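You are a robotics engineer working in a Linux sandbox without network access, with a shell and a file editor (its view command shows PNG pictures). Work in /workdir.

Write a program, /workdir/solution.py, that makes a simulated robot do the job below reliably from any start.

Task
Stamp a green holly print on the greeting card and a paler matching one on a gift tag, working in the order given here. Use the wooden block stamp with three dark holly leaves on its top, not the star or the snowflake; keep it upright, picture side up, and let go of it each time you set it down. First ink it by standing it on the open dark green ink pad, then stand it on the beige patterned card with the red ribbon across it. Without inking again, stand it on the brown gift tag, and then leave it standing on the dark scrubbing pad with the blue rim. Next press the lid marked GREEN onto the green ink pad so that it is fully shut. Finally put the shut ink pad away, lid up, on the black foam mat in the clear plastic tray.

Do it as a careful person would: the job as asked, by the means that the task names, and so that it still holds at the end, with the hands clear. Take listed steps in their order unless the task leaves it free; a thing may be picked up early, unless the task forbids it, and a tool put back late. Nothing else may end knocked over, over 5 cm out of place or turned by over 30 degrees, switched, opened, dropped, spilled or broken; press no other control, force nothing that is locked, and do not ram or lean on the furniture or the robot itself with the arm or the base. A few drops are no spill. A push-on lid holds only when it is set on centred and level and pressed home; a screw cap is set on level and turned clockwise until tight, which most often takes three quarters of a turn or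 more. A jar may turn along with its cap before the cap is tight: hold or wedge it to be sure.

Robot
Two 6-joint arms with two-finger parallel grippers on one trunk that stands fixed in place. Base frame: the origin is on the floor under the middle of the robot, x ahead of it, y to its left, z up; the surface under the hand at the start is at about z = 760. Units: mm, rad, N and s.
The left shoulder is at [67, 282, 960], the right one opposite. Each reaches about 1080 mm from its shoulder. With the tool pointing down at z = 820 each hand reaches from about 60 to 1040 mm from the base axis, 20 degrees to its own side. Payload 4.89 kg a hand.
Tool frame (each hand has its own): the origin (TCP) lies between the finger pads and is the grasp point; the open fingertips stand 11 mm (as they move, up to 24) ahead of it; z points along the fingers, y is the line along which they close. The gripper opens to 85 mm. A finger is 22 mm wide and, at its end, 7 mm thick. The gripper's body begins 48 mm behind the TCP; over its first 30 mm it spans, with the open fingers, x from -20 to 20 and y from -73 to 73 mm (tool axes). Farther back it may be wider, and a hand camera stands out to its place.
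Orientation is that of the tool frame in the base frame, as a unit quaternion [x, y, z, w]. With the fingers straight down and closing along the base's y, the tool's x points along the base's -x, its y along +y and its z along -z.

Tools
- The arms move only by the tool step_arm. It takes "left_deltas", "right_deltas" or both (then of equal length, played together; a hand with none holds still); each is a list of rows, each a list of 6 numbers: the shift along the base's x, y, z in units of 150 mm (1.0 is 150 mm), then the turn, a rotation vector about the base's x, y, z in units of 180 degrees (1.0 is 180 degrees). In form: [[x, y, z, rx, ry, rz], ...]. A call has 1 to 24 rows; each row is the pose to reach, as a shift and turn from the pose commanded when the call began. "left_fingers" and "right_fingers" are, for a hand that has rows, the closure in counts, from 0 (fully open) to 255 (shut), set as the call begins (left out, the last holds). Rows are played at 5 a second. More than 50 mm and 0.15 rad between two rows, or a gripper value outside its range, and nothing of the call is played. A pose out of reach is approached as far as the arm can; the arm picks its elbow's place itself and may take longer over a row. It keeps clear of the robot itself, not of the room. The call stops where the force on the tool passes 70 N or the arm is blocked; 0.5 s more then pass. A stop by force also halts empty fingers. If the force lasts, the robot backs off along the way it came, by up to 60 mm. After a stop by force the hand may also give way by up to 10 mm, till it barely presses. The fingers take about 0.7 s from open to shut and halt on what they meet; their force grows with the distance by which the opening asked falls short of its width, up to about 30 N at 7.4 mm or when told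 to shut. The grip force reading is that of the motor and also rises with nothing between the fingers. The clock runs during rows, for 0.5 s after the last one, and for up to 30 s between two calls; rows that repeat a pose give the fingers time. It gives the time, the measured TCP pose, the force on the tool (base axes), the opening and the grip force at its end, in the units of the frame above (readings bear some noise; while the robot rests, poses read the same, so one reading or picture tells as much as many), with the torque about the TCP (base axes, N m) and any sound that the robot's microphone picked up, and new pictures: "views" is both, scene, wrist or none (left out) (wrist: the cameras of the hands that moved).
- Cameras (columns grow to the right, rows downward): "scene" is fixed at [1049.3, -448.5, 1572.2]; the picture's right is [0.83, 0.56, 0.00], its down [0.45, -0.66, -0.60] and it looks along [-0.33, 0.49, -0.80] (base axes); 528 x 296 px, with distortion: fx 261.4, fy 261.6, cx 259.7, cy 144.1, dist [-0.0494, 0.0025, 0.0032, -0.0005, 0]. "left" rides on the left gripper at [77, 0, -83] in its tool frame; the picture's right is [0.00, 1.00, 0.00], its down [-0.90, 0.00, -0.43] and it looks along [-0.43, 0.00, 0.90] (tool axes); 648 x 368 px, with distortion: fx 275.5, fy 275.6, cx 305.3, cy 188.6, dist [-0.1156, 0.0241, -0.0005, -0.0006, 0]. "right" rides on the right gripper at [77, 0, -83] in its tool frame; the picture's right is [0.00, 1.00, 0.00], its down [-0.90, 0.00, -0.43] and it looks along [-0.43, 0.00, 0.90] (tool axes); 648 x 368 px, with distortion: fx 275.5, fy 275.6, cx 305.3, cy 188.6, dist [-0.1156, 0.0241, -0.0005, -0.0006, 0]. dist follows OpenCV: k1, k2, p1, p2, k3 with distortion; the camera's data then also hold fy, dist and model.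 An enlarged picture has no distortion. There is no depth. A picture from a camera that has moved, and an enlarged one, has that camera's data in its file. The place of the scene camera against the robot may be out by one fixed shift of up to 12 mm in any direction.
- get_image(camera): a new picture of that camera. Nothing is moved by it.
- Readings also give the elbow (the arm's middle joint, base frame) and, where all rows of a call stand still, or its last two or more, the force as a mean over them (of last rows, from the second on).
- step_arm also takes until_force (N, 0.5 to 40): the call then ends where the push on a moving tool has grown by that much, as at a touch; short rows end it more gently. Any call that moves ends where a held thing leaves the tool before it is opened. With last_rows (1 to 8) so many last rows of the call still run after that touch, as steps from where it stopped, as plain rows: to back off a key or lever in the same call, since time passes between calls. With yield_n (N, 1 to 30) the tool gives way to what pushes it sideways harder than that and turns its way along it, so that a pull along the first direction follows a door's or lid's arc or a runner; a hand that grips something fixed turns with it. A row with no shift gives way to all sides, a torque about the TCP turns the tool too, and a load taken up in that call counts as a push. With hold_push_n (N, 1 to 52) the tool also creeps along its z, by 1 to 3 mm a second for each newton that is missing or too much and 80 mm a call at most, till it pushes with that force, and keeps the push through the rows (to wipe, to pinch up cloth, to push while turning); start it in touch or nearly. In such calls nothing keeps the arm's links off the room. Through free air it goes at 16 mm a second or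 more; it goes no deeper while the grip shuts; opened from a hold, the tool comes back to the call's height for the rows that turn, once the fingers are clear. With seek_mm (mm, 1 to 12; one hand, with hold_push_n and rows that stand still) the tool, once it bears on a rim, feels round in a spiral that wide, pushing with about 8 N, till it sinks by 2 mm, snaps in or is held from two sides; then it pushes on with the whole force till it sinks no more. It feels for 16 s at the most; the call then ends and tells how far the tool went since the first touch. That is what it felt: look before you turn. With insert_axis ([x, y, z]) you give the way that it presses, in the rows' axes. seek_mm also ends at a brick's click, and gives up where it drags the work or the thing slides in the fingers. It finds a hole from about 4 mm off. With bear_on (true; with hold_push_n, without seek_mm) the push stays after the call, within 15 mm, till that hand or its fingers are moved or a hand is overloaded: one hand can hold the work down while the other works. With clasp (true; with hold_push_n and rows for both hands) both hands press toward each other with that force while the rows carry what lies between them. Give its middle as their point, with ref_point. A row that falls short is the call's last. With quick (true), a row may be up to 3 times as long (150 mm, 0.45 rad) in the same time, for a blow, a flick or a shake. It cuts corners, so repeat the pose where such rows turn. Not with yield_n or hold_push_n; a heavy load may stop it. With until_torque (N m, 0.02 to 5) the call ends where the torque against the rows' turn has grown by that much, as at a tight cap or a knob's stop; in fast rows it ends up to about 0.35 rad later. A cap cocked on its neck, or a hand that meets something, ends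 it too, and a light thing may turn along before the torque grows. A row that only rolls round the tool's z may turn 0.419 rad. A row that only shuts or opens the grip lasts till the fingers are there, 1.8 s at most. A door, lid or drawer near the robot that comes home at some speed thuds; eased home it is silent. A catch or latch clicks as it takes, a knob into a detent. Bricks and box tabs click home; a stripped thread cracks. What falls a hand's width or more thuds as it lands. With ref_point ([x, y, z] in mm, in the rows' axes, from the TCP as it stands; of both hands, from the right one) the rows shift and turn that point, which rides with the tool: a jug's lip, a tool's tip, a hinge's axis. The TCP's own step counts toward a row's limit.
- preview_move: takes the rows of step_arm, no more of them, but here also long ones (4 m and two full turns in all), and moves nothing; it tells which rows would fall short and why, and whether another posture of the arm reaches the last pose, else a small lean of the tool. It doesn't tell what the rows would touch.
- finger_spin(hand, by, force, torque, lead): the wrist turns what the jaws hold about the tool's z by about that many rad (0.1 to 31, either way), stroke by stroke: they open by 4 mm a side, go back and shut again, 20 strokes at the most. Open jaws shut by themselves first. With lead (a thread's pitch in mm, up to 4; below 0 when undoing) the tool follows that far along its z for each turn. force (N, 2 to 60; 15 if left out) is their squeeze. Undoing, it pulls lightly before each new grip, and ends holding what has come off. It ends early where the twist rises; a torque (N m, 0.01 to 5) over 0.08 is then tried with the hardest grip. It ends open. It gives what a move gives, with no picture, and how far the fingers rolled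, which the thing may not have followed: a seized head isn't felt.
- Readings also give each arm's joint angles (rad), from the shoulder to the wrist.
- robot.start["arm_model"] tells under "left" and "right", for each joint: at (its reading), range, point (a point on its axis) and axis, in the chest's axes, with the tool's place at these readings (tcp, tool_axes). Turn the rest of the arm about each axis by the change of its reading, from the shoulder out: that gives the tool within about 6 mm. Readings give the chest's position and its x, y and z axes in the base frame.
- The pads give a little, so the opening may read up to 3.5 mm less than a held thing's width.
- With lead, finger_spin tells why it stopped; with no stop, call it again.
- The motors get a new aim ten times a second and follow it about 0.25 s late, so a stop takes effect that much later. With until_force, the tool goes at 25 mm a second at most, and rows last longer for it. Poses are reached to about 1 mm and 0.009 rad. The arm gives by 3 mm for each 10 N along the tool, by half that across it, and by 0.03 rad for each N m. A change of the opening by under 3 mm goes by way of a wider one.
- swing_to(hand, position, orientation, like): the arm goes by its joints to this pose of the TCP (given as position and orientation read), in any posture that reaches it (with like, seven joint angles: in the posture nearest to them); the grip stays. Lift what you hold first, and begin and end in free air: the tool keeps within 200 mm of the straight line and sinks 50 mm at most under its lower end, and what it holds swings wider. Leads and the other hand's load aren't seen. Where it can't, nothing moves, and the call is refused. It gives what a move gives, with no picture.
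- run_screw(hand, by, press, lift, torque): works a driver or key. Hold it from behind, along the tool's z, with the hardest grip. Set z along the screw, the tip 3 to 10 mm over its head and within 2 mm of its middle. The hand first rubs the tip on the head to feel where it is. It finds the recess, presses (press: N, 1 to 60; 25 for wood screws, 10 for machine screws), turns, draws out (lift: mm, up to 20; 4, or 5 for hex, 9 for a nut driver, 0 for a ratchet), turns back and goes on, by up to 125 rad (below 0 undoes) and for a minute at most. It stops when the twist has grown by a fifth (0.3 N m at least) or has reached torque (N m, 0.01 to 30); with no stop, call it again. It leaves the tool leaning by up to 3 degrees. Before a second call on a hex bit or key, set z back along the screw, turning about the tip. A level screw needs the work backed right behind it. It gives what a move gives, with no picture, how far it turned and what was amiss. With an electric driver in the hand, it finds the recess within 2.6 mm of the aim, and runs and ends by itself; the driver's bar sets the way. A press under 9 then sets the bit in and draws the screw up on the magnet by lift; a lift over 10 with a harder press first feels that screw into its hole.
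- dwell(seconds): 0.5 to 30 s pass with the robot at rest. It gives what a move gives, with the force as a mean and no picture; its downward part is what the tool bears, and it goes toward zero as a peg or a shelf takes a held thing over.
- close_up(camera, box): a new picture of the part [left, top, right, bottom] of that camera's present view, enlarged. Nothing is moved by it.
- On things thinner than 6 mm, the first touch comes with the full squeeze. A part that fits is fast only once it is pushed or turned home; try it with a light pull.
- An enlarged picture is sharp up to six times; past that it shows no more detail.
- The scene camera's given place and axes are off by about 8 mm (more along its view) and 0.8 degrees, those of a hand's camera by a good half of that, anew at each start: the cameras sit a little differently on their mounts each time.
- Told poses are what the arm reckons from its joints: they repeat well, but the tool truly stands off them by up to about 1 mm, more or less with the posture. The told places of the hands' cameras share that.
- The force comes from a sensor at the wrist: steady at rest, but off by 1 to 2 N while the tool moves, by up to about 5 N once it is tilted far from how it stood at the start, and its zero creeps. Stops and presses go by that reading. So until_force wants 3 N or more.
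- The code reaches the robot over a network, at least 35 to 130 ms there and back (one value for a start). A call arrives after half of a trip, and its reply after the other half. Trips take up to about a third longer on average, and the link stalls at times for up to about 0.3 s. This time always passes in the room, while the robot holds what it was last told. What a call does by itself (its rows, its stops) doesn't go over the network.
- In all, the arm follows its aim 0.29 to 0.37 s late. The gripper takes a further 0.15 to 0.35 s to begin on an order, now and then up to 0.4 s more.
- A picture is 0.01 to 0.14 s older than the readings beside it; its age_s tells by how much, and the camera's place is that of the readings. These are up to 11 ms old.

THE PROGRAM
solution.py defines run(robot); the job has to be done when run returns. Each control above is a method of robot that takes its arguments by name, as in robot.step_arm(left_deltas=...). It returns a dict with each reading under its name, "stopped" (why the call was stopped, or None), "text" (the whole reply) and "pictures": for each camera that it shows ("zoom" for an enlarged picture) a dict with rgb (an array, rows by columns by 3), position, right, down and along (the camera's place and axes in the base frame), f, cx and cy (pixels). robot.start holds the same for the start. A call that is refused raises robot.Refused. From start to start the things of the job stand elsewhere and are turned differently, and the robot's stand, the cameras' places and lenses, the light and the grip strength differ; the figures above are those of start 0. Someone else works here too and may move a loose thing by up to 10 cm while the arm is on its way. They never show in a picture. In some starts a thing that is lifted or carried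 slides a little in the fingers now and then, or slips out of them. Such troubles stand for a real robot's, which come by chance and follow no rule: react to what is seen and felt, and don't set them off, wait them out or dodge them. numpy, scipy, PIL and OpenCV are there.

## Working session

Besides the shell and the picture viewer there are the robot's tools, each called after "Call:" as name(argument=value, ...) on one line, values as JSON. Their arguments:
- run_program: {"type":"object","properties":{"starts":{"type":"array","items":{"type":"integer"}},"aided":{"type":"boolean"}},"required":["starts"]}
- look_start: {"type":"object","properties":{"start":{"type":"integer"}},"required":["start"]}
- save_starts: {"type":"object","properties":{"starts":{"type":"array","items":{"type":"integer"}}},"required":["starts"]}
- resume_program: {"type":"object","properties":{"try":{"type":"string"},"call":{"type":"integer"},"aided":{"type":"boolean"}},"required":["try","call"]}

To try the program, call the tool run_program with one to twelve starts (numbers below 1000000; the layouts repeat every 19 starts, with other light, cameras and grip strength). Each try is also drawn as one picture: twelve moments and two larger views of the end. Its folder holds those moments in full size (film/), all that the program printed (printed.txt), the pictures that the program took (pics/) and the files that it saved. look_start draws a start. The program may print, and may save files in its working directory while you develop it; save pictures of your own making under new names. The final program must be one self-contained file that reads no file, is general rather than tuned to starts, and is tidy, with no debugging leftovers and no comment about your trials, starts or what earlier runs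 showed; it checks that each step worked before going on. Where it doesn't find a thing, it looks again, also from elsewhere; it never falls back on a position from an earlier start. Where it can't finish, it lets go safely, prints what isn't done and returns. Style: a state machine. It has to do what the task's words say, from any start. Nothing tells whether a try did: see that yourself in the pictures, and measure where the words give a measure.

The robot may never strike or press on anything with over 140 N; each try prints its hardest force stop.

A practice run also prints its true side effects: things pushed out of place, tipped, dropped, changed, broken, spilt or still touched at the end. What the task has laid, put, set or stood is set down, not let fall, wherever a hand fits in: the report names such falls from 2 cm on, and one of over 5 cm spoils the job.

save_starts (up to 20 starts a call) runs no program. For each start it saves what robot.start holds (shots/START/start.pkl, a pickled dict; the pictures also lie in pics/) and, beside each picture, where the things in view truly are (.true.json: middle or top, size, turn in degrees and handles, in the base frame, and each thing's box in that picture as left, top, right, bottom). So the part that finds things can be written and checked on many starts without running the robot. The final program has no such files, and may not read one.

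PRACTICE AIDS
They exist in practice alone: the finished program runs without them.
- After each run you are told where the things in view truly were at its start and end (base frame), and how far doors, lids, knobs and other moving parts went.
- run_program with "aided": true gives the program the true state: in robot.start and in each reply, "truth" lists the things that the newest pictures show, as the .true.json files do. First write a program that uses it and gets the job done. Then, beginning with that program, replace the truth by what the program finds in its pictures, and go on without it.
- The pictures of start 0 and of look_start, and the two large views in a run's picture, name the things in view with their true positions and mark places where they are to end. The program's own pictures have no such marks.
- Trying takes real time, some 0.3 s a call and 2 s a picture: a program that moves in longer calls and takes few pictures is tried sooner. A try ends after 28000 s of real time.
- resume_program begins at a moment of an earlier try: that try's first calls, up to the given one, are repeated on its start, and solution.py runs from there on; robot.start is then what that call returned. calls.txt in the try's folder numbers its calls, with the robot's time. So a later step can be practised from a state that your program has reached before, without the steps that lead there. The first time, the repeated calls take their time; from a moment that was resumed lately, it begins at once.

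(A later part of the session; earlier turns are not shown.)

```bash
cd /workdir; ls; ls dev; cat dev/build.sh; cat dev/dbg.py; sed -n 1,420p dev/main.py
```

```text
__pycache__
dev
pics
runs
shots
solution.py
start0
view
base.py
base2.py
build.sh
cam.py
collect.py
data.py
dbg.py
det0.pkl
det1.pkl
diag.py
exp_ink.py
exp_ink2.py
exp_sheet.py
lg.sh
main.py
main_v1.py
mont.py
mounts.pkl
mounts2.pkl
mounts3.pkl
ortho.py
plan.py
plan.txt
prints.py
rp.py
stats.py
stats2.py
sum.py
t1.py
t_cal.py
t_cal2.py
t_col.py
t_det.py
t_det2.py
t_dim.py
t_f.py
t_h.py
t_mat.py
t_ov.py
t_res.py
t_track.py
truth.pkl
vis.py
#!/bin/sh
cd /workdir; cat dev/main.py dev/dbg.py > solution.py; python3 -m py_compile solution.py && echo built


# ---- development only
LEVEL = 1
_T = {}
_LOG = []
def _f(x):
    if isinstance(x, np.ndarray): return '[' + ' '.join('%.1f' % v if abs(v) > 20 else '%.2f' % v for v in x.ravel()) + ']'
    if isinstance(x, (float, np.floating)): return '%.2f' % x
    return str(x)
def DBG(*a, lvl=1):
    line = ' '.join(_f(x) for x in a)
    open('log.txt', 'a').write('%d %s%s\n' % (_N[0], line, ' t=%.1f' % _N[1] if a[0] in ('  pressed', 'carry') else ''))
    if lvl <= LEVEL - 1: print(line)
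_NAMES = {'green lid': 'green ink pad lid', 'shut ink pad': 'green ink pad', 'ink pad': 'green ink pad', 'card': 'acetate card front', 'gift tag': 'kraft gift tag', 'scrubbing pad': 'stamp scrubbing pad', 'foam mat': 'black foam stamping mat'}
def TRUTH(name, pose, full=False):
    t = _T.get(_NAMES.get(name, name))
    if t and full: return 'err ' + _f(pose[:3, 3] - t['centre']) + ' tilt %.1f true %s' % (tilt_of(pose), t.get('tilt'))
    return 'err ' + _f(pose[:2, 3] - t['centre'][:2]) + ' %.1f' % wrap(yaw_of(pose) - t['yaw'], 90) if t else ''
def DBG_LOOK(hand, picture):
    import pickle
    meta = dict(call=_N[0], picture={k: v for k, v in picture.items() if k != 'rgb'}, side=hand.side, mount=hand.mount, table_colour=hand.table_colour, pose=hand.pose, opening=hand.opening, load=hand.load and hand.load.name, hold=hand.hold, truth=dict(_T))
    with open('looks.pkl', 'ab') as f: pickle.dump(meta, f)
_N = [0, 0]
class _Spy:
    def __init__(s, r):
        s._r = r; s.start = r.start; s.Refused = r.Refused
    def __getattr__(s, n):
        def f(**k):
            _N[0] += 1
            r = getattr(s._r, n)(**k)
            _N[1] = r.get('time', _N[1])
            for t in r.get('truth') or []: _T[t['name']] = t
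            if n == 'step_arm':
                sd = 'left' if 'left_deltas' in k else 'right'
                extra = [l for l in r['text'].split('\n') if 'heard' in l or 'reach' in l]
                DBG('    .', sd[0], len(k[sd + '_deltas']), np.array(r[sd + '_position']), np.array(r[sd + '_wrist_force']), r[sd + '_width'], str(r['stopped'] or '')[:90], *extra, lvl=4)
            return r
        return f
def run(robot):
    import builtins
    global print
    def print(*a): builtins.print(*a); open('log.txt', 'a').write('%d !! %s\n' % (_N[0], ' '.join(map(str, a))))
    Job(_Spy(robot)).run()
"""Stamps a holly print on a card and a gift tag, then shuts the ink pad and puts it away.

The job is a list of chores, each of which takes one thing to one place.  A state machine runs
every chore through pick, carry, set down and check, and recovers when one of these fails.
Things are found with the hand cameras, by their colours first and then by their edges.
Lengths are in mm, angles in degrees and poses are 4 x 4 matrices in the base frame.
"""
import itertools
from collections import Counter, namedtuple

import cv2
import numpy as np
from scipy.ndimage import gaussian_filter1d
from scipy.optimize import least_squares
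from scipy.spatial.transform import Rotation

TABLE = 760.0
CARRY_FOOT = TABLE + 38      # a carried thing's underside passes just over the things on the table
TRAVEL_Z = TABLE + 115       # an empty hand's TCP passes over everything in the working area
SHOULDERS = {"left": np.array([67.0, 400.0]), "right": np.array([67.0, -400.0])}
HOVER = 6                    # a thing is looked at once more this far over its place
TOUCH = 3.5                  # the push, in N, by which a touch is felt
STIFFNESS = 2.6              # the most that the push grows, in N, for each mm that the arm is sent deeper
TRIES_PER_CHORE = 8


# ---------------------------------------------------------------- geometry

def frame(position, rotation):
    pose = np.eye(4)
    pose[:3, :3], pose[:3, 3] = rotation, position
    return pose


def twist(change):
    """The pose for a shift and a rotation vector."""
    return frame(change[:3], Rotation.from_rotvec(change[3:], degrees=True).as_matrix())


def difference(start, goal):
    """The shift and the rotation vector, in base axes, that lead from one pose to another."""
    turn = Rotation.from_matrix(goal[:3, :3] @ start[:3, :3].T).as_rotvec(degrees=True)
    return np.r_[goal[:3, 3] - start[:3, 3], turn]


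def changed(pose, change):
    """A pose after a shift and a turn about its own origin, both in base axes."""
    return frame(pose[:3, 3] + change[:3], twist(change)[:3, :3] @ pose[:3, :3])


def raised(pose, by):
    return level(0, 0, by, 0) @ pose


def level(x, y, z, yaw):
    """The pose of something that stands level."""
    return twist((x, y, z, 0, 0, yaw))


def tool_pose(x, y, z, yaw, lean=0):
    """Fingers down and the camera behind them; a lean points the fingers ahead."""
    return level(x, y, z, yaw) @ twist((0, 0, 0, 0, 180 - lean, 0))


def yaw_of(pose):
    """The turn about the vertical, read from the y axis so that it also suits a leaning tool."""
    return np.degrees(np.arctan2(-pose[0, 1], pose[1, 1]))


def tilt_of(pose):
    return np.degrees(np.arccos(min(abs(pose[2, 2]), 1)))


def wrap(degrees, period=360):
    return (degrees + period / 2) % period - period / 2


def apply(pose, points):
    return np.asarray(points, float) @ pose[:3, :3].T + pose[:3, 3]


def inverse(pose):
    return np.linalg.inv(pose)


def box(xs, ys, zs=(0,)):
    """All points with these coordinates."""
    return np.array(list(itertools.product(xs, ys, zs)), float)


def block(half_x, half_y, zs=(0,)):
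    return box((-half_x, half_x), (-half_y, half_y), zs)


def patch(x_from, x_to, y_from, y_to):
    """Points spread over a rectangle."""
    return box(*(np.linspace(a, b, int((b - a) / 4) + 2) for a, b in ((x_from, x_to), (y_from, y_to))))


def ring(half_x, half_y):
    """Points along the edge of a rectangle."""
    points = patch(-half_x, half_x, -half_y, half_y)
    return points[(abs(points[:, :2]) >= (half_x, half_y)).any(axis=1)]


def grid(half_x, half_y, step):
    """Points of the plane z = 0, with x along the columns and y along the rows."""
    xs, ys = (np.arange(-round(half / step), round(half / step) + 1) * step for half in (half_x, half_y))
    return np.dstack([*np.meshgrid(xs, ys), np.zeros((len(ys), len(xs)))])


def seen_from(eye, points):
    """Where points appear on the plane z = 0 to an eye."""
    return (eye + (points - eye) * (eye[2] / (eye[2] - points[:, 2:])))[:, :2]


def within(pose, half, points):
    """Whether points lie over the rectangle of this half size about a level pose."""
    return (abs(apply(inverse(pose), points)[..., :2]) <= half).all(axis=-1)


def fingertip(opening):
    """How far the fingertips stand ahead of the TCP."""
    return np.interp(opening, [20, 40, 56.5, 68.5, 76.4, 85.3], [23.6, 22.1, 19.4, 16.6, 14.0, 10.6])


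def finger_solids(opening):
    """Convex solids in the tool frame that enclose the fingers."""
    gap, tip = opening / 2, fingertip(opening)
    pad = np.vstack([box((-13, 13), (gap - 1, gap + 10), (tip + 2,)),
                     box((-13, 13), (gap - 1, gap + 18), (tip - 8, tip - 42))])
    link = np.vstack([box((-17, 17), (gap - 1, gap + 22), (tip - 38,)),
                      box((-20, 20), (gap - 12, 76), (-44, -58))])
    return [solid * (1, side, 1) for solid in (pad, link) for side in (1, -1)]


# ---------------------------------------------------------------- what the things look like

# Colours are log brightness, log red/green and log blue/green, each less that of the table.
Colour = namedtuple("Colour", "middle tolerance")
TABLETOP = Colour((-0.05, 0.0, 0.0), (0.6, 0.075, 0.16))
CREAM = Colour((0.5, 0.02, 0.0), (0.48, 0.12, 0.18))
LEAF = Colour((-0.8, 0.06, 0.05), (1.0, 0.3, 0.4))
FELT = Colour((-0.55, -0.26, 0.07), (0.65, 0.11, 0.2))
BAND = Colour((-0.2, -0.29, 0.1), (0.9, 0.15, 0.3))
WHITE = Colour((0.65, -0.1, 0.26), (0.6, 0.12, 0.16))
BLACK = Colour((-0.55, -0.12, 0.26), (0.85, 0.2, 0.35))
RIBBON = Colour((0.03, 0.53, 0.03), (0.7, 0.3, 0.25))
BEIGE = Colour((0.4, -0.06, -0.03), (0.6, 0.11, 0.2))
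KRAFT = Colour((0.17, 0.15, -0.1), (0.55, 0.08, 0.16))
FOAM = Colour((-0.6, -0.07, 0.25), (0.55, 0.15, 0.25))
BLUE = Colour((-0.1, -0.35, 0.42), (0.8, 0.22, 0.25))

# A model's origin is the middle of the thing's top.  An area is a colour, +1 where it must show or
# -1 where it must not, and points.  An edge is a convex part and the colour step met on leaving it.
Model = namedtuple("Model", "name half height period step areas edges")


def stamp_model():
    def on_leaves(points):
        return [apply(level(0, 0, 0, angle), points) for angle in (-90, 27.5, 152)]

    face = grid(16, 16, 2).reshape(-1, 3)
    ribs = np.vstack(on_leaves(box(np.arange(1, 15), (0,))))
    bare = face[np.linalg.norm(face[:, None] - ribs, axis=2).min(axis=1) > 5.5]
    blade = np.vstack([box((4.2, 16.4), (-0.5, 0.5)), box((6.3, 13.3), (-2.5, 2.5)), box((9.7,), (-3.2, 3.2))])
    return Model("holly stamp", (20, 20), 24, 360, 1.25,
                 [(CREAM, 1, bare), (LEAF, 1, np.vstack(on_leaves(box(np.arange(6, 13), (-1.4, 1.4)))))],
                 [(block(20, 20), (-2, 0, 0))] + [(leaf, (1, 0, 0)) for leaf in on_leaves(blade)])


def lid_model(name, height):
    dot = np.array([(6.2 * np.cos(a) - 31.3, 6.2 * np.sin(a), 0) for a in np.radians(np.arange(0, 360, 30))])
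    white = np.vstack([patch(-17, 39, -25, -3), patch(-17, 39, 14, 25)])
    band = np.vstack([patch(-39, -24, 10, 25), patch(-39, -24, -25, -10)])
    return Model(name, (48, 34), height, 360, 2.0,
                 [(WHITE, 1, white), (BAND, 1, band), (BLACK, 1, ring(45.3, 31.2))],
                 [(box((-20.4, 42.2), (-28.2, 28.2)), (-1, 0, 0)), (dot, (-1, 0, 0)),
                  (block(47.8, 33.8, (0, 1 - height)), (1.5, 0, 0))])


STAMP = stamp_model()
LID = lid_model("green lid", 12)
SHUT_PAD = lid_model("shut ink pad", 19.3)
PAD = Model("ink pad", (48, 34), 15.5, 180, 2.0,
            [(FELT, 1, patch(-36, 36, -22, 22)), (FELT, -1, ring(45, 31))],
            [(block(39.7, 25.7, (0, -2.5)), (0, 5, 0)),
             (np.vstack([block(47.5, 33.4, (-9, -14.5)), block(39, 25)]), (1.5, 0, 0))])
CARD = Model("card", (59, 60), 1, 360, 2.5,
             [(BEIGE, 1, np.vstack([patch(-54, 54, -55, -11), patch(-54, 54, 16, 55)])),
              (RIBBON, 1, patch(-55, 55, -3, 8))],
             [(block(58.4, 60), (0, 0, 4)), (box((-58.4, 58.4), (-6.5, 11.5)), (0, -2, 1))])
TAG = Model("gift tag", (25, 45), 0.4, 360, 2.0,
            [(KRAFT, 1, patch(-21, 21, -41, 33)), (KRAFT, -1, ring(30, 50))],
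            [(np.vstack([box((-25.1, 25.1), (-45.1, 33.5)), box((-13.5, 13.5), (45.1,))]), (0, -8, 0))])
SCRUBBER = Model("scrubbing pad", (68, 44), 15, 180, 2.0,
                 [(FOAM, 1, patch(-56, 56, -32, 32)), (BLUE, 1, ring(63.5, 39.5))],
                 [(block(60.8, 36.8), (0.5, -3, 0)), (block(67.3, 43.3, (-4, -14)), (0, 2, -1))])
MAT = Model("foam mat", (64, 48), 16, 180, 2.5,
            [(FOAM, 1, patch(-60, 60, -44, 44)), (FOAM, -1, ring(77, 61)), (BLUE, -1, ring(64, 42))],
            [(block(64, 48, (0, -11)), (1.5, 1, -1))])


def evidence(colours, colour):
    """From +1 for that very colour to -1 for a clearly different one."""
    distance = (((colours - np.float32(colour.middle)) / np.float32(colour.tolerance)) ** 2).sum(axis=-1)
    return 2 / (1 + distance ** 2) - 1


def solid(model, pose, margin=0):
    return apply(pose, block(*np.add(model.half, margin), (margin, -model.height - margin)))


# ---------------------------------------------------------------- pictures

Sighting = namedtuple("Sighting", "pose quality shown view")
ANY_POSE = np.diag([10, 10, 3, 4, 4, 10])
ANY_HEIGHT, SAME_HEIGHT = ANY_POSE[[0, 1, 2, 5]], ANY_POSE[[0, 1, 5]]


class View:
    """A picture of a hand camera, with the geometry that maps it to the base frame."""

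    def __init__(self, picture, mount, table_colour):
        logs = np.log(picture["rgb"].astype(np.float32) + 8)
        tint = cv2.GaussianBlur(logs[..., ::2] - logs[..., 1:2], (0, 0), 0.8)
        self.colours = np.dstack([logs.mean(axis=2), tint]) - np.float32(table_colour)
        axes = np.column_stack([picture["right"], picture["down"], picture["along"]])
        self.told = frame(picture["position"], Rotation.from_matrix(axes).as_matrix())
        self.camera = self.told @ twist(mount)
        self.focal = np.array([picture["f"], picture.get("fy", picture["f"])])
        self.middle = np.array([picture["cx"], picture["cy"]]) - 0.5
        self.distortion = picture.get("dist", np.zeros(5))
        self.clear = np.ones(logs.shape[:2], np.uint8)

    def hide(self, solids):
        """Marks what lies behind these convex solids as not in view."""
        for corners in solids:
            cv2.fillConvexPoly(self.clear, cv2.convexHull(self.project(corners).astype(np.int32)), 0)
        return self

    def project(self, points):
        """Pixels of points in the base frame."""
        local = (points - self.camera[:3, 3]) @ self.camera[:3, :3]
        depth = np.maximum(local[..., 2], 1.0)
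        x, y = local[..., 0] / depth, local[..., 1] / depth
        k1, k2, p1, p2 = self.distortion[:4]
        r2 = x * x + y * y
        gain = 1 + k1 * r2 + k2 * r2 * r2
        bent = np.stack([x * gain + 2 * p1 * x * y + p2 * (r2 + 2 * x * x),
                         y * gain + 2 * p2 * x * y + p1 * (r2 + 2 * y * y)], axis=-1)
        return np.clip(bent * self.focal + self.middle, -9000, 9000)

    def sample(self, points):
        """Colours at a two-dimensional array of points, and which of them are in clear view."""
        pixels = self.project(points).astype(np.float32)
        colours = cv2.remap(self.colours, pixels, None, cv2.INTER_LINEAR, borderMode=cv2.BORDER_REPLICATE)
        return colours, cv2.remap(self.clear, pixels, None, cv2.INTER_NEAREST) > 0

    def at_height(self, pose, height):
        """A pose slid along the line of sight to this height."""
        eye = self.camera[:3, 3]
        return frame(eye + (pose[:3, 3] - eye) * (eye[2] - height) / (eye[2] - pose[2, 3]), pose[:3, :3])

    def agreement(self, model, pose):
        """For each area of the model: the mean evidence, with shade and glare allowed for, and the share in view."""
        results, cast = [], None
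        for colour, sign, points in model.areas:
            colours, seen = self.sample(apply(pose, points)[None])
            if cast is None:
                found = np.median(colours[seen], axis=0) if seen.any() else colour.middle
                cast = np.clip(np.subtract(colour.middle, found), (0, -0.08, -0.15), (1.1, 0.08, 0.15))
            results.append([(sign * evidence(colours + cast, colour) * seen).mean(), seen.mean()])
        return np.transpose(results)

    def candidates(self, model, centre, radius):
        """The level poses about a centre at which the colours suit the model best."""
        points = grid(*[radius + max(model.half) * 1.5] * 2, model.step) + centre
        colours, seen = self.sample(points)
        seen &= np.linalg.norm(points - self.camera[:3, 3], axis=2) < 2.6 * (self.camera[2, 3] - centre[2])
        maps = [sign * evidence(colours, colour) * seen for colour, sign, _ in model.areas]
        allowed = np.linalg.norm(points - centre, axis=2) <= radius
        peaks = []
        for yaw in range(0, model.period, 9):
            total = 0
            for image, (_, _, spots) in zip(maps, model.areas):
                cells = np.round(apply(level(0, 0, 0, yaw), spots)[:, :2] / model.step).astype(int)
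                size = abs(cells).max()
                kernel = np.zeros((2 * size + 1, 2 * size + 1), np.float32)
                np.add.at(kernel, (cells[:, 1] + size, cells[:, 0] + size), 1 / len(cells))
                total = total + cv2.filter2D(image, -1, kernel, borderType=cv2.BORDER_CONSTANT)
            total = np.where(allowed, total / len(maps), -1)
            best = np.unravel_index(total.argmax(), total.shape)
            peaks.append((total[best], points[best], yaw))
        chosen = []
        for score, point, yaw in sorted(peaks, key=lambda peak: -peak[0]):
            if score > 0.12 and all(np.linalg.norm(point - other) > 15 or abs(wrap(yaw - turned, model.period)) > 20
                                    for other, turned in chosen):
                chosen.append((point, yaw))
        return [level(*point, yaw) for point, yaw in chosen[:6]]

    def edges(self, model, pose, reach):
        """Seeks the fitting colour step across each of the model's edges, in the plane of its top."""
        eye = apply(inverse(pose), self.camera[:3, 3])
        anchors, normals, steps = [], [], []
        for corners, step in model.edges:
            outline = seen_from(eye, corners)
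            hull = cv2.convexHull(outline.astype(np.float32), returnPoints=False)[:, 0]
            for first, second in zip(hull, np.roll(hull, -1)):
                along = outline[second] - outline[first]
                length = np.linalg.norm(along)
                count = min(round(length * 14 / max(model.half)), 40)
                for share in (np.arange(count) + 1) / (count + 1):
                    anchors.append(corners[first] + share * (corners[second] - corners[first]))
                    normals.append((along[1] / length, -along[0] / length))
                    steps.append(step)
        anchors, normals = np.array(anchors), np.array(normals)
        blur = max(0.25, 0.8 * np.linalg.norm(eye) / self.focal[0])
        offsets = np.arange(-reach - 2 * blur, reach + 2 * blur, blur / 2)
        spots = seen_from(eye, anchors)[:, None] + normals[:, None] * offsets[:, None]
        profile, seen = 0, True
        for aside in (-0.8, 0, 0.8):
            line = spots + aside * normals[:, None, ::-1] * (1, -1)
            colours, clear = self.sample(apply(pose, np.pad(line, ((0, 0), (0, 0), (0, 1)))))
            profile, seen = profile + np.einsum("nkc,nc->nk", colours, steps) / 3, seen & clear.all(axis=1)
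        slope = np.maximum(gaussian_filter1d(profile, 2, axis=1, order=1, mode="nearest"), 0)
        peak = (slope * np.exp(-(offsets / (1.5 * reach)) ** 2)).argmax(axis=1)
        near = slope * (abs(np.arange(len(offsets)) - peak[:, None]) <= 4)
        found = (near ** 2 @ offsets) / ((near ** 2).sum(axis=1) + 1e-12)
        targets = seen_from(eye, anchors) + normals * found[:, None]
        return eye, anchors[seen], normals[seen], targets[seen], near.sum(axis=1)[seen], blur

    def fit(self, model, pose, motions=ANY_HEIGHT, reaches=(2.2, 1.6, 1.0, 0.7)):
        """Draws a pose onto the edges in the picture, by the motions (in its own axes) that it may make."""
        for reach in np.multiply(reaches, model.step):
            eye, anchors, normals, targets, strength, blur = self.edges(model, pose, reach)
            if len(anchors) < 20:
                return Sighting(pose, 0, 0, self)
            gaps = np.array([((seen_from(eye, apply(twist(0.01 * motion), anchors)) - targets) * normals).sum(axis=1)
                             for motion in (np.zeros(6), *motions)])
            slopes, amounts, left = 100 * (gaps[1:] - gaps[0]), 0, gaps[0]
            for scale in reach / np.arange(1, 5):
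                weighted = slopes * np.clip(strength / 0.5, 0, 1) ** 2 / (1 + (left / scale) ** 2)
                amounts = -np.linalg.solve(weighted @ slopes.T + np.eye(len(motions)), weighted @ gaps[0])
                left = gaps[0] + amounts @ slopes
            pose = pose @ twist(amounts @ motions)
        on_edge = (strength > 0.2) & (abs(left) < 0.5 * model.step + 0.3 * blur)
        support = np.min(on_edge @ normals ** 2 / ((normals ** 2).sum(axis=0) + 1))
        match, shown = self.agreement(model, pose)
        return Sighting(pose, (np.min((match + 0.02) / (shown + 0.04)) + support) / 2, shown.min(), self)

    def detect(self, model, centre, radius, guesses=(), shown=0.6, may_lean=False):
        """The best sighting of a thing about a centre, or None."""
        poses = [level(*guess[:3, 3], yaw_of(guess)) for guess in guesses] + self.candidates(model, centre, radius)
        best = best_of(seen for seen in (self.fit(model, pose) for pose in poses) if seen.shown >= shown)
        if best and may_lean and best.quality > 0.1:
            leaning = self.fit(model, self.fit(model, best.pose, ANY_POSE).pose, ANY_POSE)
            DBG('   lean?', model.name, best.quality, leaning.quality, tilt_of(leaning.pose), lvl=3)
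            if tilt_of(leaning.pose) > 140 / model.half[0] and leaning.quality > best.quality - 0.03:
                best = leaning
        return best if best and best.quality > 0.52 else None

    def print_strength(self, pose):
        """By how much the leaves of a print at about this pose are darker than the paper round them."""
        shifts = box(np.arange(-5, 5.1), np.arange(-5, 5.1))[:, None]
        shades = []
        for _, _, points in STAMP.areas:
            colours, seen = self.sample(apply(pose, points) + shifts)
            shades.append(np.ma.median(np.ma.masked_array(colours[..., 0], ~seen), axis=1))
        return (shades[0] - shades[1]).filled(np.inf).max()

    def clutter(self, points, free=(TABLETOP,)):
        """From 0 where the surface has one of the free colours to 1 where it has not; 0.3 out of view."""
        colours, seen = self.sample(points)
        colours = cv2.blur(colours, (3, 3))
        return np.where(seen, np.max([evidence(colours, colour) for colour in free], axis=0) < 0, 0.3)


class Face:
    """The pattern on a held thing's top, by which its slides between the finger pads are followed."""

    def __init__(self, view, model, tool, hold):
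        self.points = grid(model.half[0] - 4, model.half[1] - 4, max(model.half) / 32).reshape(-1, 3)
        self.tool = inverse(view.told) @ tool
        self.pattern = self.read(self.detail(view), (tool @ hold)[None])[0]

    @staticmethod
    def detail(view):
        """Takes light and shade out of a view."""
        view.colours = cv2.GaussianBlur(view.colours, (0, 0), 1) - cv2.GaussianBlur(view.colours, (0, 0), 3)
        return view

    def read(self, view, poses, chosen=slice(None)):
        colours, seen = view.sample(self.points[chosen] @ poses[:, :3, :3].transpose(0, 2, 1) + poses[:, None, :3, 3])
        values = colours[..., :2] * (1, 2) * seen[..., None]
        return values / (np.linalg.norm(values, axis=(1, 2), keepdims=True) + 1e-9)

    def track(self, view, hold):
        """How the thing now sits in the tool frame, and how well the pattern matches there."""
        view, tool, pivot = self.detail(view), view.told @ self.tool, level(0, 0, 12, 0)

        def holds(slides):
            return np.array([pivot @ twist((x, 0, z, 0, pitch, 0)) @ inverse(pivot) @ hold for x, z, pitch in slides])

        def refine(slide):
            for _ in range(10):
                values = self.read(view, tool @ holds(slide + 0.2 * np.eye(4, 3, -1))).reshape(4, -1)
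                slopes, left = (values[1:] - values[0]) / 0.2, self.pattern.ravel() - values[0]
                slide = slide + np.clip(np.linalg.solve(slopes @ slopes.T + 1e-5 * np.eye(3), slopes @ left), -3, 3)
            return values[0] @ self.pattern.ravel(), slide

        likeness, slide = refine(np.zeros(3))
        if likeness < 0.75:
            slides = box(np.arange(-20, 21, 1.5), np.arange(-6, 21, 2), np.arange(-40, 41, 4))
            some = np.argsort(-np.linalg.norm(self.pattern, axis=1))[:600:3]
            scores = np.einsum("nkc,kc->n", self.read(view, tool @ holds(slides), some), self.pattern[some])
            far = max(map(refine, slides[np.argsort(-scores)[:6]]), key=lambda result: result[0])
            likeness, slide = far if far[0] > likeness + 0.12 else (likeness, slide)
        return holds([slide])[0], likeness
```

```bash
cd /workdir; sed -n 420,800p dev/main.py
```

```text
def best_of(sightings):
    return max(sightings, key=lambda seen: seen.quality + 0.2 * seen.shown, default=None)


def calibrate(groups):
    """The camera's offset on its mount, and the things' poses, with which all sightings agree best."""
    bundles = []
    for model, sightings in groups:
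        best = best_of(sightings)
        guess = best.view.at_height(best.pose, TABLE + model.height)
        bundle = []
        for seen in sightings:
            turned = yaw_of(seen.pose) - yaw_of(guess)
            apart = np.linalg.norm(seen.view.at_height(seen.pose, guess[2, 3])[:3, 3] - guess[:3, 3])
            if apart < 30 and abs(wrap(turned, 180)) < 6:
                pose = inverse(seen.view.camera) @ seen.pose @ level(0, 0, 0, wrap(turned, 180) - turned)
                noise = 0.3 + 0.6 * np.linalg.norm(pose[:3, 3]) / seen.view.focal[0]
                bundle.append((seen.view.told, apply(pose, block(*model.half)), noise))
        bundles.append((block(*model.half)[:, :2], guess, bundle))

    def poses(values):
        return [guess @ level(x, y, 0, yaw) for (_, guess, _), (x, y, yaw) in zip(bundles, values[6:].reshape(-1, 3))]

    def misfit(values):
        gaps = [values[:6] / (4, 4, 7, 0.4, 0.4, 0.4)]
        for (corners, _, bundle), pose in zip(bundles, poses(values)):
            for told, rays, noise in bundle:
                camera = inverse(pose) @ told @ twist(values[:6])
                gaps.append((seen_from(camera[:3, 3], apply(camera, rays)) - corners).ravel() / noise)
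        return np.concatenate(gaps)

    values = least_squares(misfit, np.zeros(6 + 3 * len(bundles)), loss="soft_l1").x
    values = least_squares(misfit, values, loss="cauchy", f_scale=2).x
    return values[:6], poses(values)


# ---------------------------------------------------------------- the hands

class Setback(Exception):
    """A step has not worked.  Its chore may be tried again, after the chores that have to come first."""

    def __init__(self, text, first=()):
        super().__init__(text)
        self.first = first


class Hand:
    """One arm with its gripper and camera, and what it holds."""

    def __init__(self, robot, side):
        self.robot, self.side = robot, side
        self.heard = set()      # the sounds of a lid that have come since this was last cleared
        self.read(robot.start)
        self.aim = self.pose
        self.mount, self.table_colour = np.zeros(6), np.zeros(3)
        self.load = None        # the model of the held thing
        self.hold = None        # its pose in the tool frame
        self.lost_at = None     # about where it slipped out
        self.face = None        # how its top looked when it was gripped

    def read(self, reply):
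        turn = Rotation.from_quat(reply[f"{self.side}_orientation"]).as_matrix()
        self.pose = frame(reply[f"{self.side}_position"], turn)
        self.opening = reply[f"{self.side}_width"]
        self.push = reply[f"{self.side}_wrist_force"][2]
        self.heard |= {sound for sound in ("snap", "pop") if sound in reply.get("text", "")}

    def rows(self, poses):
        return {f"{self.side}_deltas": [(difference(self.aim, pose) / np.repeat((150, 180), 3)).tolist()
                                        for pose in poses]}

    def move(self, *goals, step=45, rest=0, **options):
        """Goes through the goals in straight lines.  Gives the last reply; a stop ends the move."""
        begun, path = self.pose, [self.aim]
        for goal in goals:
            start = path[-1]
            change = difference(start, goal)
            count = int(max(np.linalg.norm(change[:3]) / step, np.linalg.norm(change[3:]) / 8)) + 1
            path += [changed(start, change * (k + 1) / count) for k in range(count)]
        path = path[1:] + path[-1:] * rest
        for first in range(0, len(path), 24):
            part = path[first:first + 24]
            reply = self.robot.step_arm(**self.rows(part), **options)
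            self.read(reply)
            if reply["stopped"] or "out of reach" in reply["text"]:
                on_line = "on the row" in str(reply["stopped"])
                self.aim = raised(part[-1], self.pose[2, 3] - part[-1][2, 3]) if on_line else self.pose
                break
            self.aim = part[-1]
        if self.load and self.opening < 2 * self.load.half[1] - 8:
            name, self.load = self.load.name, None
            back = difference(self.pose, begun)
            self.lost_at = changed(self.pose, back * min(0.5, 100 / (1 + np.linalg.norm(back[:3]))))
            raise Setback(f"the {name} slipped out of the fingers")
        return reply

    def go(self, *goals, **options):
        """A move through free air, which has to arrive."""
        self.move(*goals, **options)
        if np.linalg.norm(self.aim[:3, 3] - goals[-1][:3, 3]) > 6:
            raise Setback(f"the {self.side} hand did not get where it was sent")

    def travel(self, goal):
        """Goes to a pose over the top of things, or at the present height with a load."""
        goals = [goal]
        if not self.load and np.linalg.norm(goal[:2, 3] - self.aim[:2, 3]) > 25:
            goals = [self.lifted(self.aim), self.lifted(goal), goal]
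        self.go(*goals, step=25 if self.load else 45, rest=2)

    def lifted(self, pose):
        """A pose at the travelling height or above, drawn in as far as the arm's reach needs."""
        if pose[2, 3] >= TRAVEL_Z:
            return pose
        return self.drawn_in(raised(pose, TRAVEL_Z - pose[2, 3]))

    def drawn_in(self, pose):
        for _ in range(16):
            if self.reaches(pose):
                break
            pose = self.outward(pose, -20)
        return pose

    def outward(self, pose, by):
        """A pose shifted away from the shoulder."""
        angle = np.radians(self.bearing(pose))
        return level(by * np.cos(angle), by * np.sin(angle), 0, 0) @ pose

    def ahead(self, by):
        """The aim shifted level, away from the camera."""
        return level(*by * level(0, 0, 0, yaw_of(self.aim))[:3, 0], 0) @ self.aim

    def bearing(self, pose):
        x, y = pose[:2, 3] - SHOULDERS[self.side]
        return np.degrees(np.arctan2(y, x))

    def reaches(self, pose, margin=5):
        reply = self.robot.preview_move(**self.rows([self.outward(pose, margin)]))
        return "every row is in reach" in reply["text"]

    def trim(self, goal):
        """Takes out what the arm stands off a pose."""
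        for _ in range(3):
            error = difference(self.pose, goal)
            if abs(error).max() < 0.4:
                break
            self.move(changed(self.aim, error), step=5, rest=1)

    def grip(self, opening):
        if abs(opening - self.opening) > 2:
            fingers = {f"{self.side}_fingers": round((85 - opening) * 3)}
            self.read(self.robot.step_arm(**self.rows([self.aim]), **fingers))

    def press(self, force, gap=0):
        """Goes down by a gap and on till the push has grown to about a force, then eases off."""
        if not self.move(raised(self.aim, -gap - 3 - force / 1.1), step=1, until_force=force)["stopped"]:
            self.ease_off()

    def bear(self, force, gap=0):
        """Presses more exactly: adds to the push by steps that are each measured at rest, then eases off."""
        free, missing = self.push, force
        for _ in range(6):
            self.move(raised(self.aim, -gap - missing / STIFFNESS), step=3, rest=1)
            gap, missing = 0, force - (self.push - free)
            if missing < 0.8:
                break
        DBG('  bear', force - missing)
        self.ease_off()

    def ease_off(self):
        self.move(raised(self.aim, self.pose[2, 3] - self.aim[2, 3]))

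    def look(self, about=None, hide=True):
        """A new picture; enlarged about some points, given with the view in which they were seen."""
        if about is None:
            picture = self.robot.get_image(camera=self.side)["pictures"][self.side]
        else:
            view, points = about
            size = np.array(view.clear.shape[::-1])
            pixels = view.project(points)
            span = np.clip(max(np.ptp(pixels, axis=0) / size), 0.2, 1) * size
            corner = np.clip((pixels.min(axis=0) + pixels.max(axis=0) - span) / 2, 0, size - span)
            window = [int(value) for value in (*corner, *(corner + span))]
            picture = self.robot.close_up(camera=self.side, box=window)["pictures"]["zoom"]
        view = View(picture, self.mount, self.table_colour)
        DBG_LOOK(self, picture)
        if hide:
            view.hide(apply(self.pose, part) for part in finger_solids(self.opening))
            view.hide([solid(self.load, self.pose @ self.hold, 2)] if self.load else [])
        return view

    def take_hold(self, model, pose):
        """Shuts the fingers on a thing that stands at a pose, and learns how it sits in them."""
        self.grip(0)
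        if abs(self.opening - 2 * model.half[1] + 1) > 3.5:
            raise Setback(f"the fingers did not close on the {model.name}")
        pose = self.centred(pose)
        wide = self.look(hide=False)
        seen = self.look((wide, solid(model, pose, 4)), hide=False).fit(model, pose, SAME_HEIGHT)
        DBG('  hold', model.name, 'q', seen.quality, 'vs centred', difference(inverse(self.pose) @ pose, inverse(self.pose) @ seen.pose)[[0, 1, 5]], TRUTH(model.name, seen.pose))
        self.load, self.hold = model, inverse(self.pose) @ (seen.pose if seen.quality > 0.55 else pose)
        self.face = Face(wide, model, self.pose, self.hold)

    def centred(self, pose):
        """A thing's pose once the fingers have squared it up and drawn it to their middle."""
        hold = inverse(self.pose) @ pose
        across = max(np.vstack([hold[:3, :2].T, -hold[:3, :2].T]), key=lambda axis: axis[1])
        return self.pose @ changed(hold, np.r_[0, -hold[1, 3], 0, np.degrees(np.cross(across, (0, 1, 0)))])

    def follow_slide(self):
        """Updates how the held thing sits in the fingers; tells whether it has slid."""
        hold, likeness = self.face.track(self.look(hide=False), self.hold)
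        slide = difference(self.hold, hold)
        DBG('  slide', slide[[0, 2, 4]], 'like', likeness, TRUTH(self.load.name, self.pose @ hold @ level(0, 0, -self.load.height / 2, 0), True))
        if likeness < 0.5 or abs(slide).max() < 1:
            return False
        self.hold = hold
        return True


# ---------------------------------------------------------------- the job

# A chore takes a thing to a spot on a target (None: bare table) and presses it down with a force.
# "square" is the angle to whose multiples it is turned against the target (None: any turn will do),
# and "leeway" is how far from the target's middle it may end.
Chore = namedtuple("Chore", "text thing target spot square force leeway")
INK = Chore("ink the stamp", STAMP, PAD, (0, 0), None, 11, (22, 9))
PRINT_CARD = Chore("stamp the card", STAMP, CARD, (3, -26), None, 9.5, (40, 41))
PRINT_TAG = Chore("stamp the gift tag", STAMP, TAG, (0, 0), 90, 12.5, (9, 26))
SCRUB = Chore("stand the stamp on the scrubbing pad", STAMP, SCRUBBER, (0, 0), 90, TOUCH, (40, 18))
FETCH_PAD = Chore("bring the ink pad within reach of both hands", PAD, None, (0, 0), None, TOUCH, (25, 25))
LAY_LID = Chore("lay the lid flat on the table", LID, None, (0, 0), None, TOUCH, (25, 25))
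SHUT = Chore("press the lid onto the ink pad", LID, PAD, (0, 0), 180, 17, (3, 3))
PUT_AWAY = Chore("put the ink pad on the foam mat", SHUT_PAD, MAT, (0, 0), 180, TOUCH, (15, 12))

DABS = 3                     # each time that the stamp is stood on the felt, it takes up more ink
FAINTEST_PRINT = 0.05        # the least step in log brightness that counts as a print

# Where the lid is tried, about the middle of the pad, if it keeps coming down on the rim.
LID_OFFSETS = [(0, 0), (0, 0), (1.2, 0), (-1.2, 0), (0, 1.2), (0, -1.2)]

# For each thing that is picked up: how far over its foot the fingertips grip, and the opening to pass it.
# The shut pad is held by its lid alone, since a squeeze across the joint can spring it open.
Grip = namedtuple("Grip", "height opening")
GRIPS = {STAMP.name: Grip(6, 53), PAD.name: Grip(2.2, 77), LID.name: Grip(3, 77), SHUT_PAD.name: Grip(9, 75)}
LOOKOUTS = {"left": [(520, 200, 1020, 0, -5), (600, 20, 990, -25, 0), (760, 130, 960, -70, 0),
                     (720, 170, 1020, 0, 5), (760, 200, 960, 65, 0)],
            "right": [(560, -20, 1000, 20, 0), (700, -160, 1000, 0, 5), (720, -200, 960, 60, 0),
                      (720, -160, 960, -50, 0)]}
PARKED = {"left": (480, 400, 1050, 0), "right": (480, -400, 1050, 0)}


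def grip_pose(model, lean):
    """The tool's pose, in a thing's frame, for gripping it across its width."""
    sine, cosine = np.sin(np.radians(lean)), np.cos(np.radians(lean))
    height = GRIPS[model.name].height + fingertip(2 * model.half[1]) * cosine + 11 * sine
    return tool_pose(-12 * sine, 0, height - model.height, 0, lean)


def detour(start, end, obstacle, berth):
    """The poses by which a straight way from start to end is bent round an obstacle."""
    way = end[:2, 3] - start[:2, 3]
    share = (obstacle - start[:2, 3]) @ way / (way @ way + 1e-9)
    nearest = changed(start, difference(start, end) * share)
    aside = nearest[:2, 3] - obstacle
    gap = np.linalg.norm(aside) + 1e-9
    if not 0 < share < 1 or gap > berth:
        return [end]
    return [level(*aside * (1.15 * berth / gap - 1), 0, 0) @ nearest, end]


class Job:
    """The state machine: each state is a method that returns the next one."""

    def __init__(self, robot):
        self.robot = robot
        self.hands = {side: Hand(robot, side) for side in ("left", "right")}
        self.hand = self.hands["left"]      # only the right hand reaches the tray; it takes over at the end
        self.chores = [INK, PRINT_CARD, PRINT_TAG, SCRUB, FETCH_PAD, SHUT, PUT_AWAY]
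        self.known = {}         # where each thing was last seen, by name
        self.models = {}
        self.views = {}         # the last picture in which each thing was seen from above
        self.surveyed = set()   # the hands that have looked over the table
        self.dropped = set()    # the things that may not stand level
        self.setbacks = Counter()
        self.place = None       # the piece of table chosen for a chore without a target
        self.place_yaw = 0      # the turn of the hand that is planned for setting down
        self.goal = None        # where the thing of the present chore is to stand
        self.unsure = False     # whether the held thing was picked up from a slant
        self.rim_touches = 0
        self.unchecked = None   # the chore whose print still lies under the stamp
        self.faults = []

    @property
    def chore(self):
        return self.chores[0]

    def run(self):
        state = self.begin
        while state:
            try:
                DBG(state.__name__, self.chores and self.chore.text, lvl=2)
                state = state()
            except (Setback, self.robot.Refused) as setback:
                print(f"Setback: {setback}")
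                state = self.after(setback, state)
        for fault in self.faults + [chore.text for chore in self.chores]:
            print(f"Not done: {fault}")

    def after(self, setback, state):
        """The state that follows a setback."""
        if state in (self.give_up, self.finish):
            return self.finish if state == self.give_up else None
        self.setbacks[self.chore.text] += 1
        if self.setbacks[self.chore.text] >= TRIES_PER_CHORE:
            return self.give_up
        self.chores[:0] = getattr(setback, "first", ())
        return self.recover

    # ------------------------------------------------------------ finding things

    def remember(self, model, pose):
        self.known[model.name], self.models[model.name] = pose, model

    def others(self, model):
        return [(self.models[name], pose) for name, pose in self.known.items() if name != model.name]

    def look(self, model, about=None):
        """A picture in which the stamp, if it stands on the thing that is sought, is left out."""
        view = self.hand.look(about)
        stamp = self.known.get(STAMP.name)
        if model is not STAMP and stamp is not None and self.hand.load is not STAMP:
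            view.hide([solid(STAMP, stamp, 1)])
        return view

    def still_there(self, model):
        """Tells whether a thing stands about where it was, even if it is partly hidden, and pins it down."""
        last = self.known[model.name]
        motions = ANY_POSE if tilt_of(last) > 1 else SAME_HEIGHT
        wide = self.look(model)
        close = self.look(model, (wide, solid(model, last, 12)))
        seen = best_of([close.fit(model, last, motions, reaches=(0.7, 0.7)), close.fit(model, last, motions),
                        close.fit(model, wide.fit(model, last, motions).pose, motions)])
        DBG('  still', model.name, difference(last, seen.pose)[[0, 1, 5]], 'q', seen.quality, 'shown', seen.shown, 'tilt', tilt_of(seen.pose), TRUTH(model.name, seen.pose))
        if seen.quality < 0.35 or abs(difference(last, seen.pose)).max() > 7:
            return False
        self.remember(model, seen.pose)
        return True

    def spot(self, model, everywhere=False):
        """Looks for a thing from where the hand is, pins it down in a close-up and tells whether it did."""
        wide, may_lean = self.look(model), model.name in self.dropped
        if everywhere:
            seen = wide.detect(model, np.r_[self.hand.pose[:2, 3], TABLE + model.height], 340, may_lean=may_lean)
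        else:
            last = self.known[model.name]
            seen = wide.detect(model, last[:3, 3], 135, [last], may_lean=may_lean)
        if seen is not None:
            close = self.look(model, (wide, solid(model, seen.pose, 12)))
            seen = close.detect(model, seen.pose[:3, 3], 5, [seen.pose], 0.5, may_lean)
        if seen is None:
            DBG('  not seen', model.name)
            return False
        pose = seen.pose if tilt_of(seen.pose) > 1 else close.at_height(seen.pose, self.support(model, seen.pose) + model.height)
        DBG('  spot', model.name, pose[:3, 3], yaw_of(pose), 'q', seen.quality, 'shown', seen.shown, 'dz', seen.pose[2, 3] - pose[2, 3], 'tilt', tilt_of(pose), TRUTH(model.name, pose))
        self.remember(model, pose)
        self.views[model.name] = wide
        return True

    def support(self, model, pose):
        """The height of what a thing that is seen at this pose stands on."""
        if model.name not in GRIPS:
            return TABLE
        foot = pose[2, 3] - model.height
        tops = [other[2, 3] for kind, other in self.others(model) if within(other, kind.half, pose[:3, 3])]
        return next((top for top in [*sorted(tops, reverse=True), TABLE] if abs(top - foot) < 4.5), max(foot, TABLE))

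    def overlook(self, pose, height, turn=0, aside=0):
        """Puts the camera where it has a good view of a place; a held thing stays upright."""
        hand = self.hand
```

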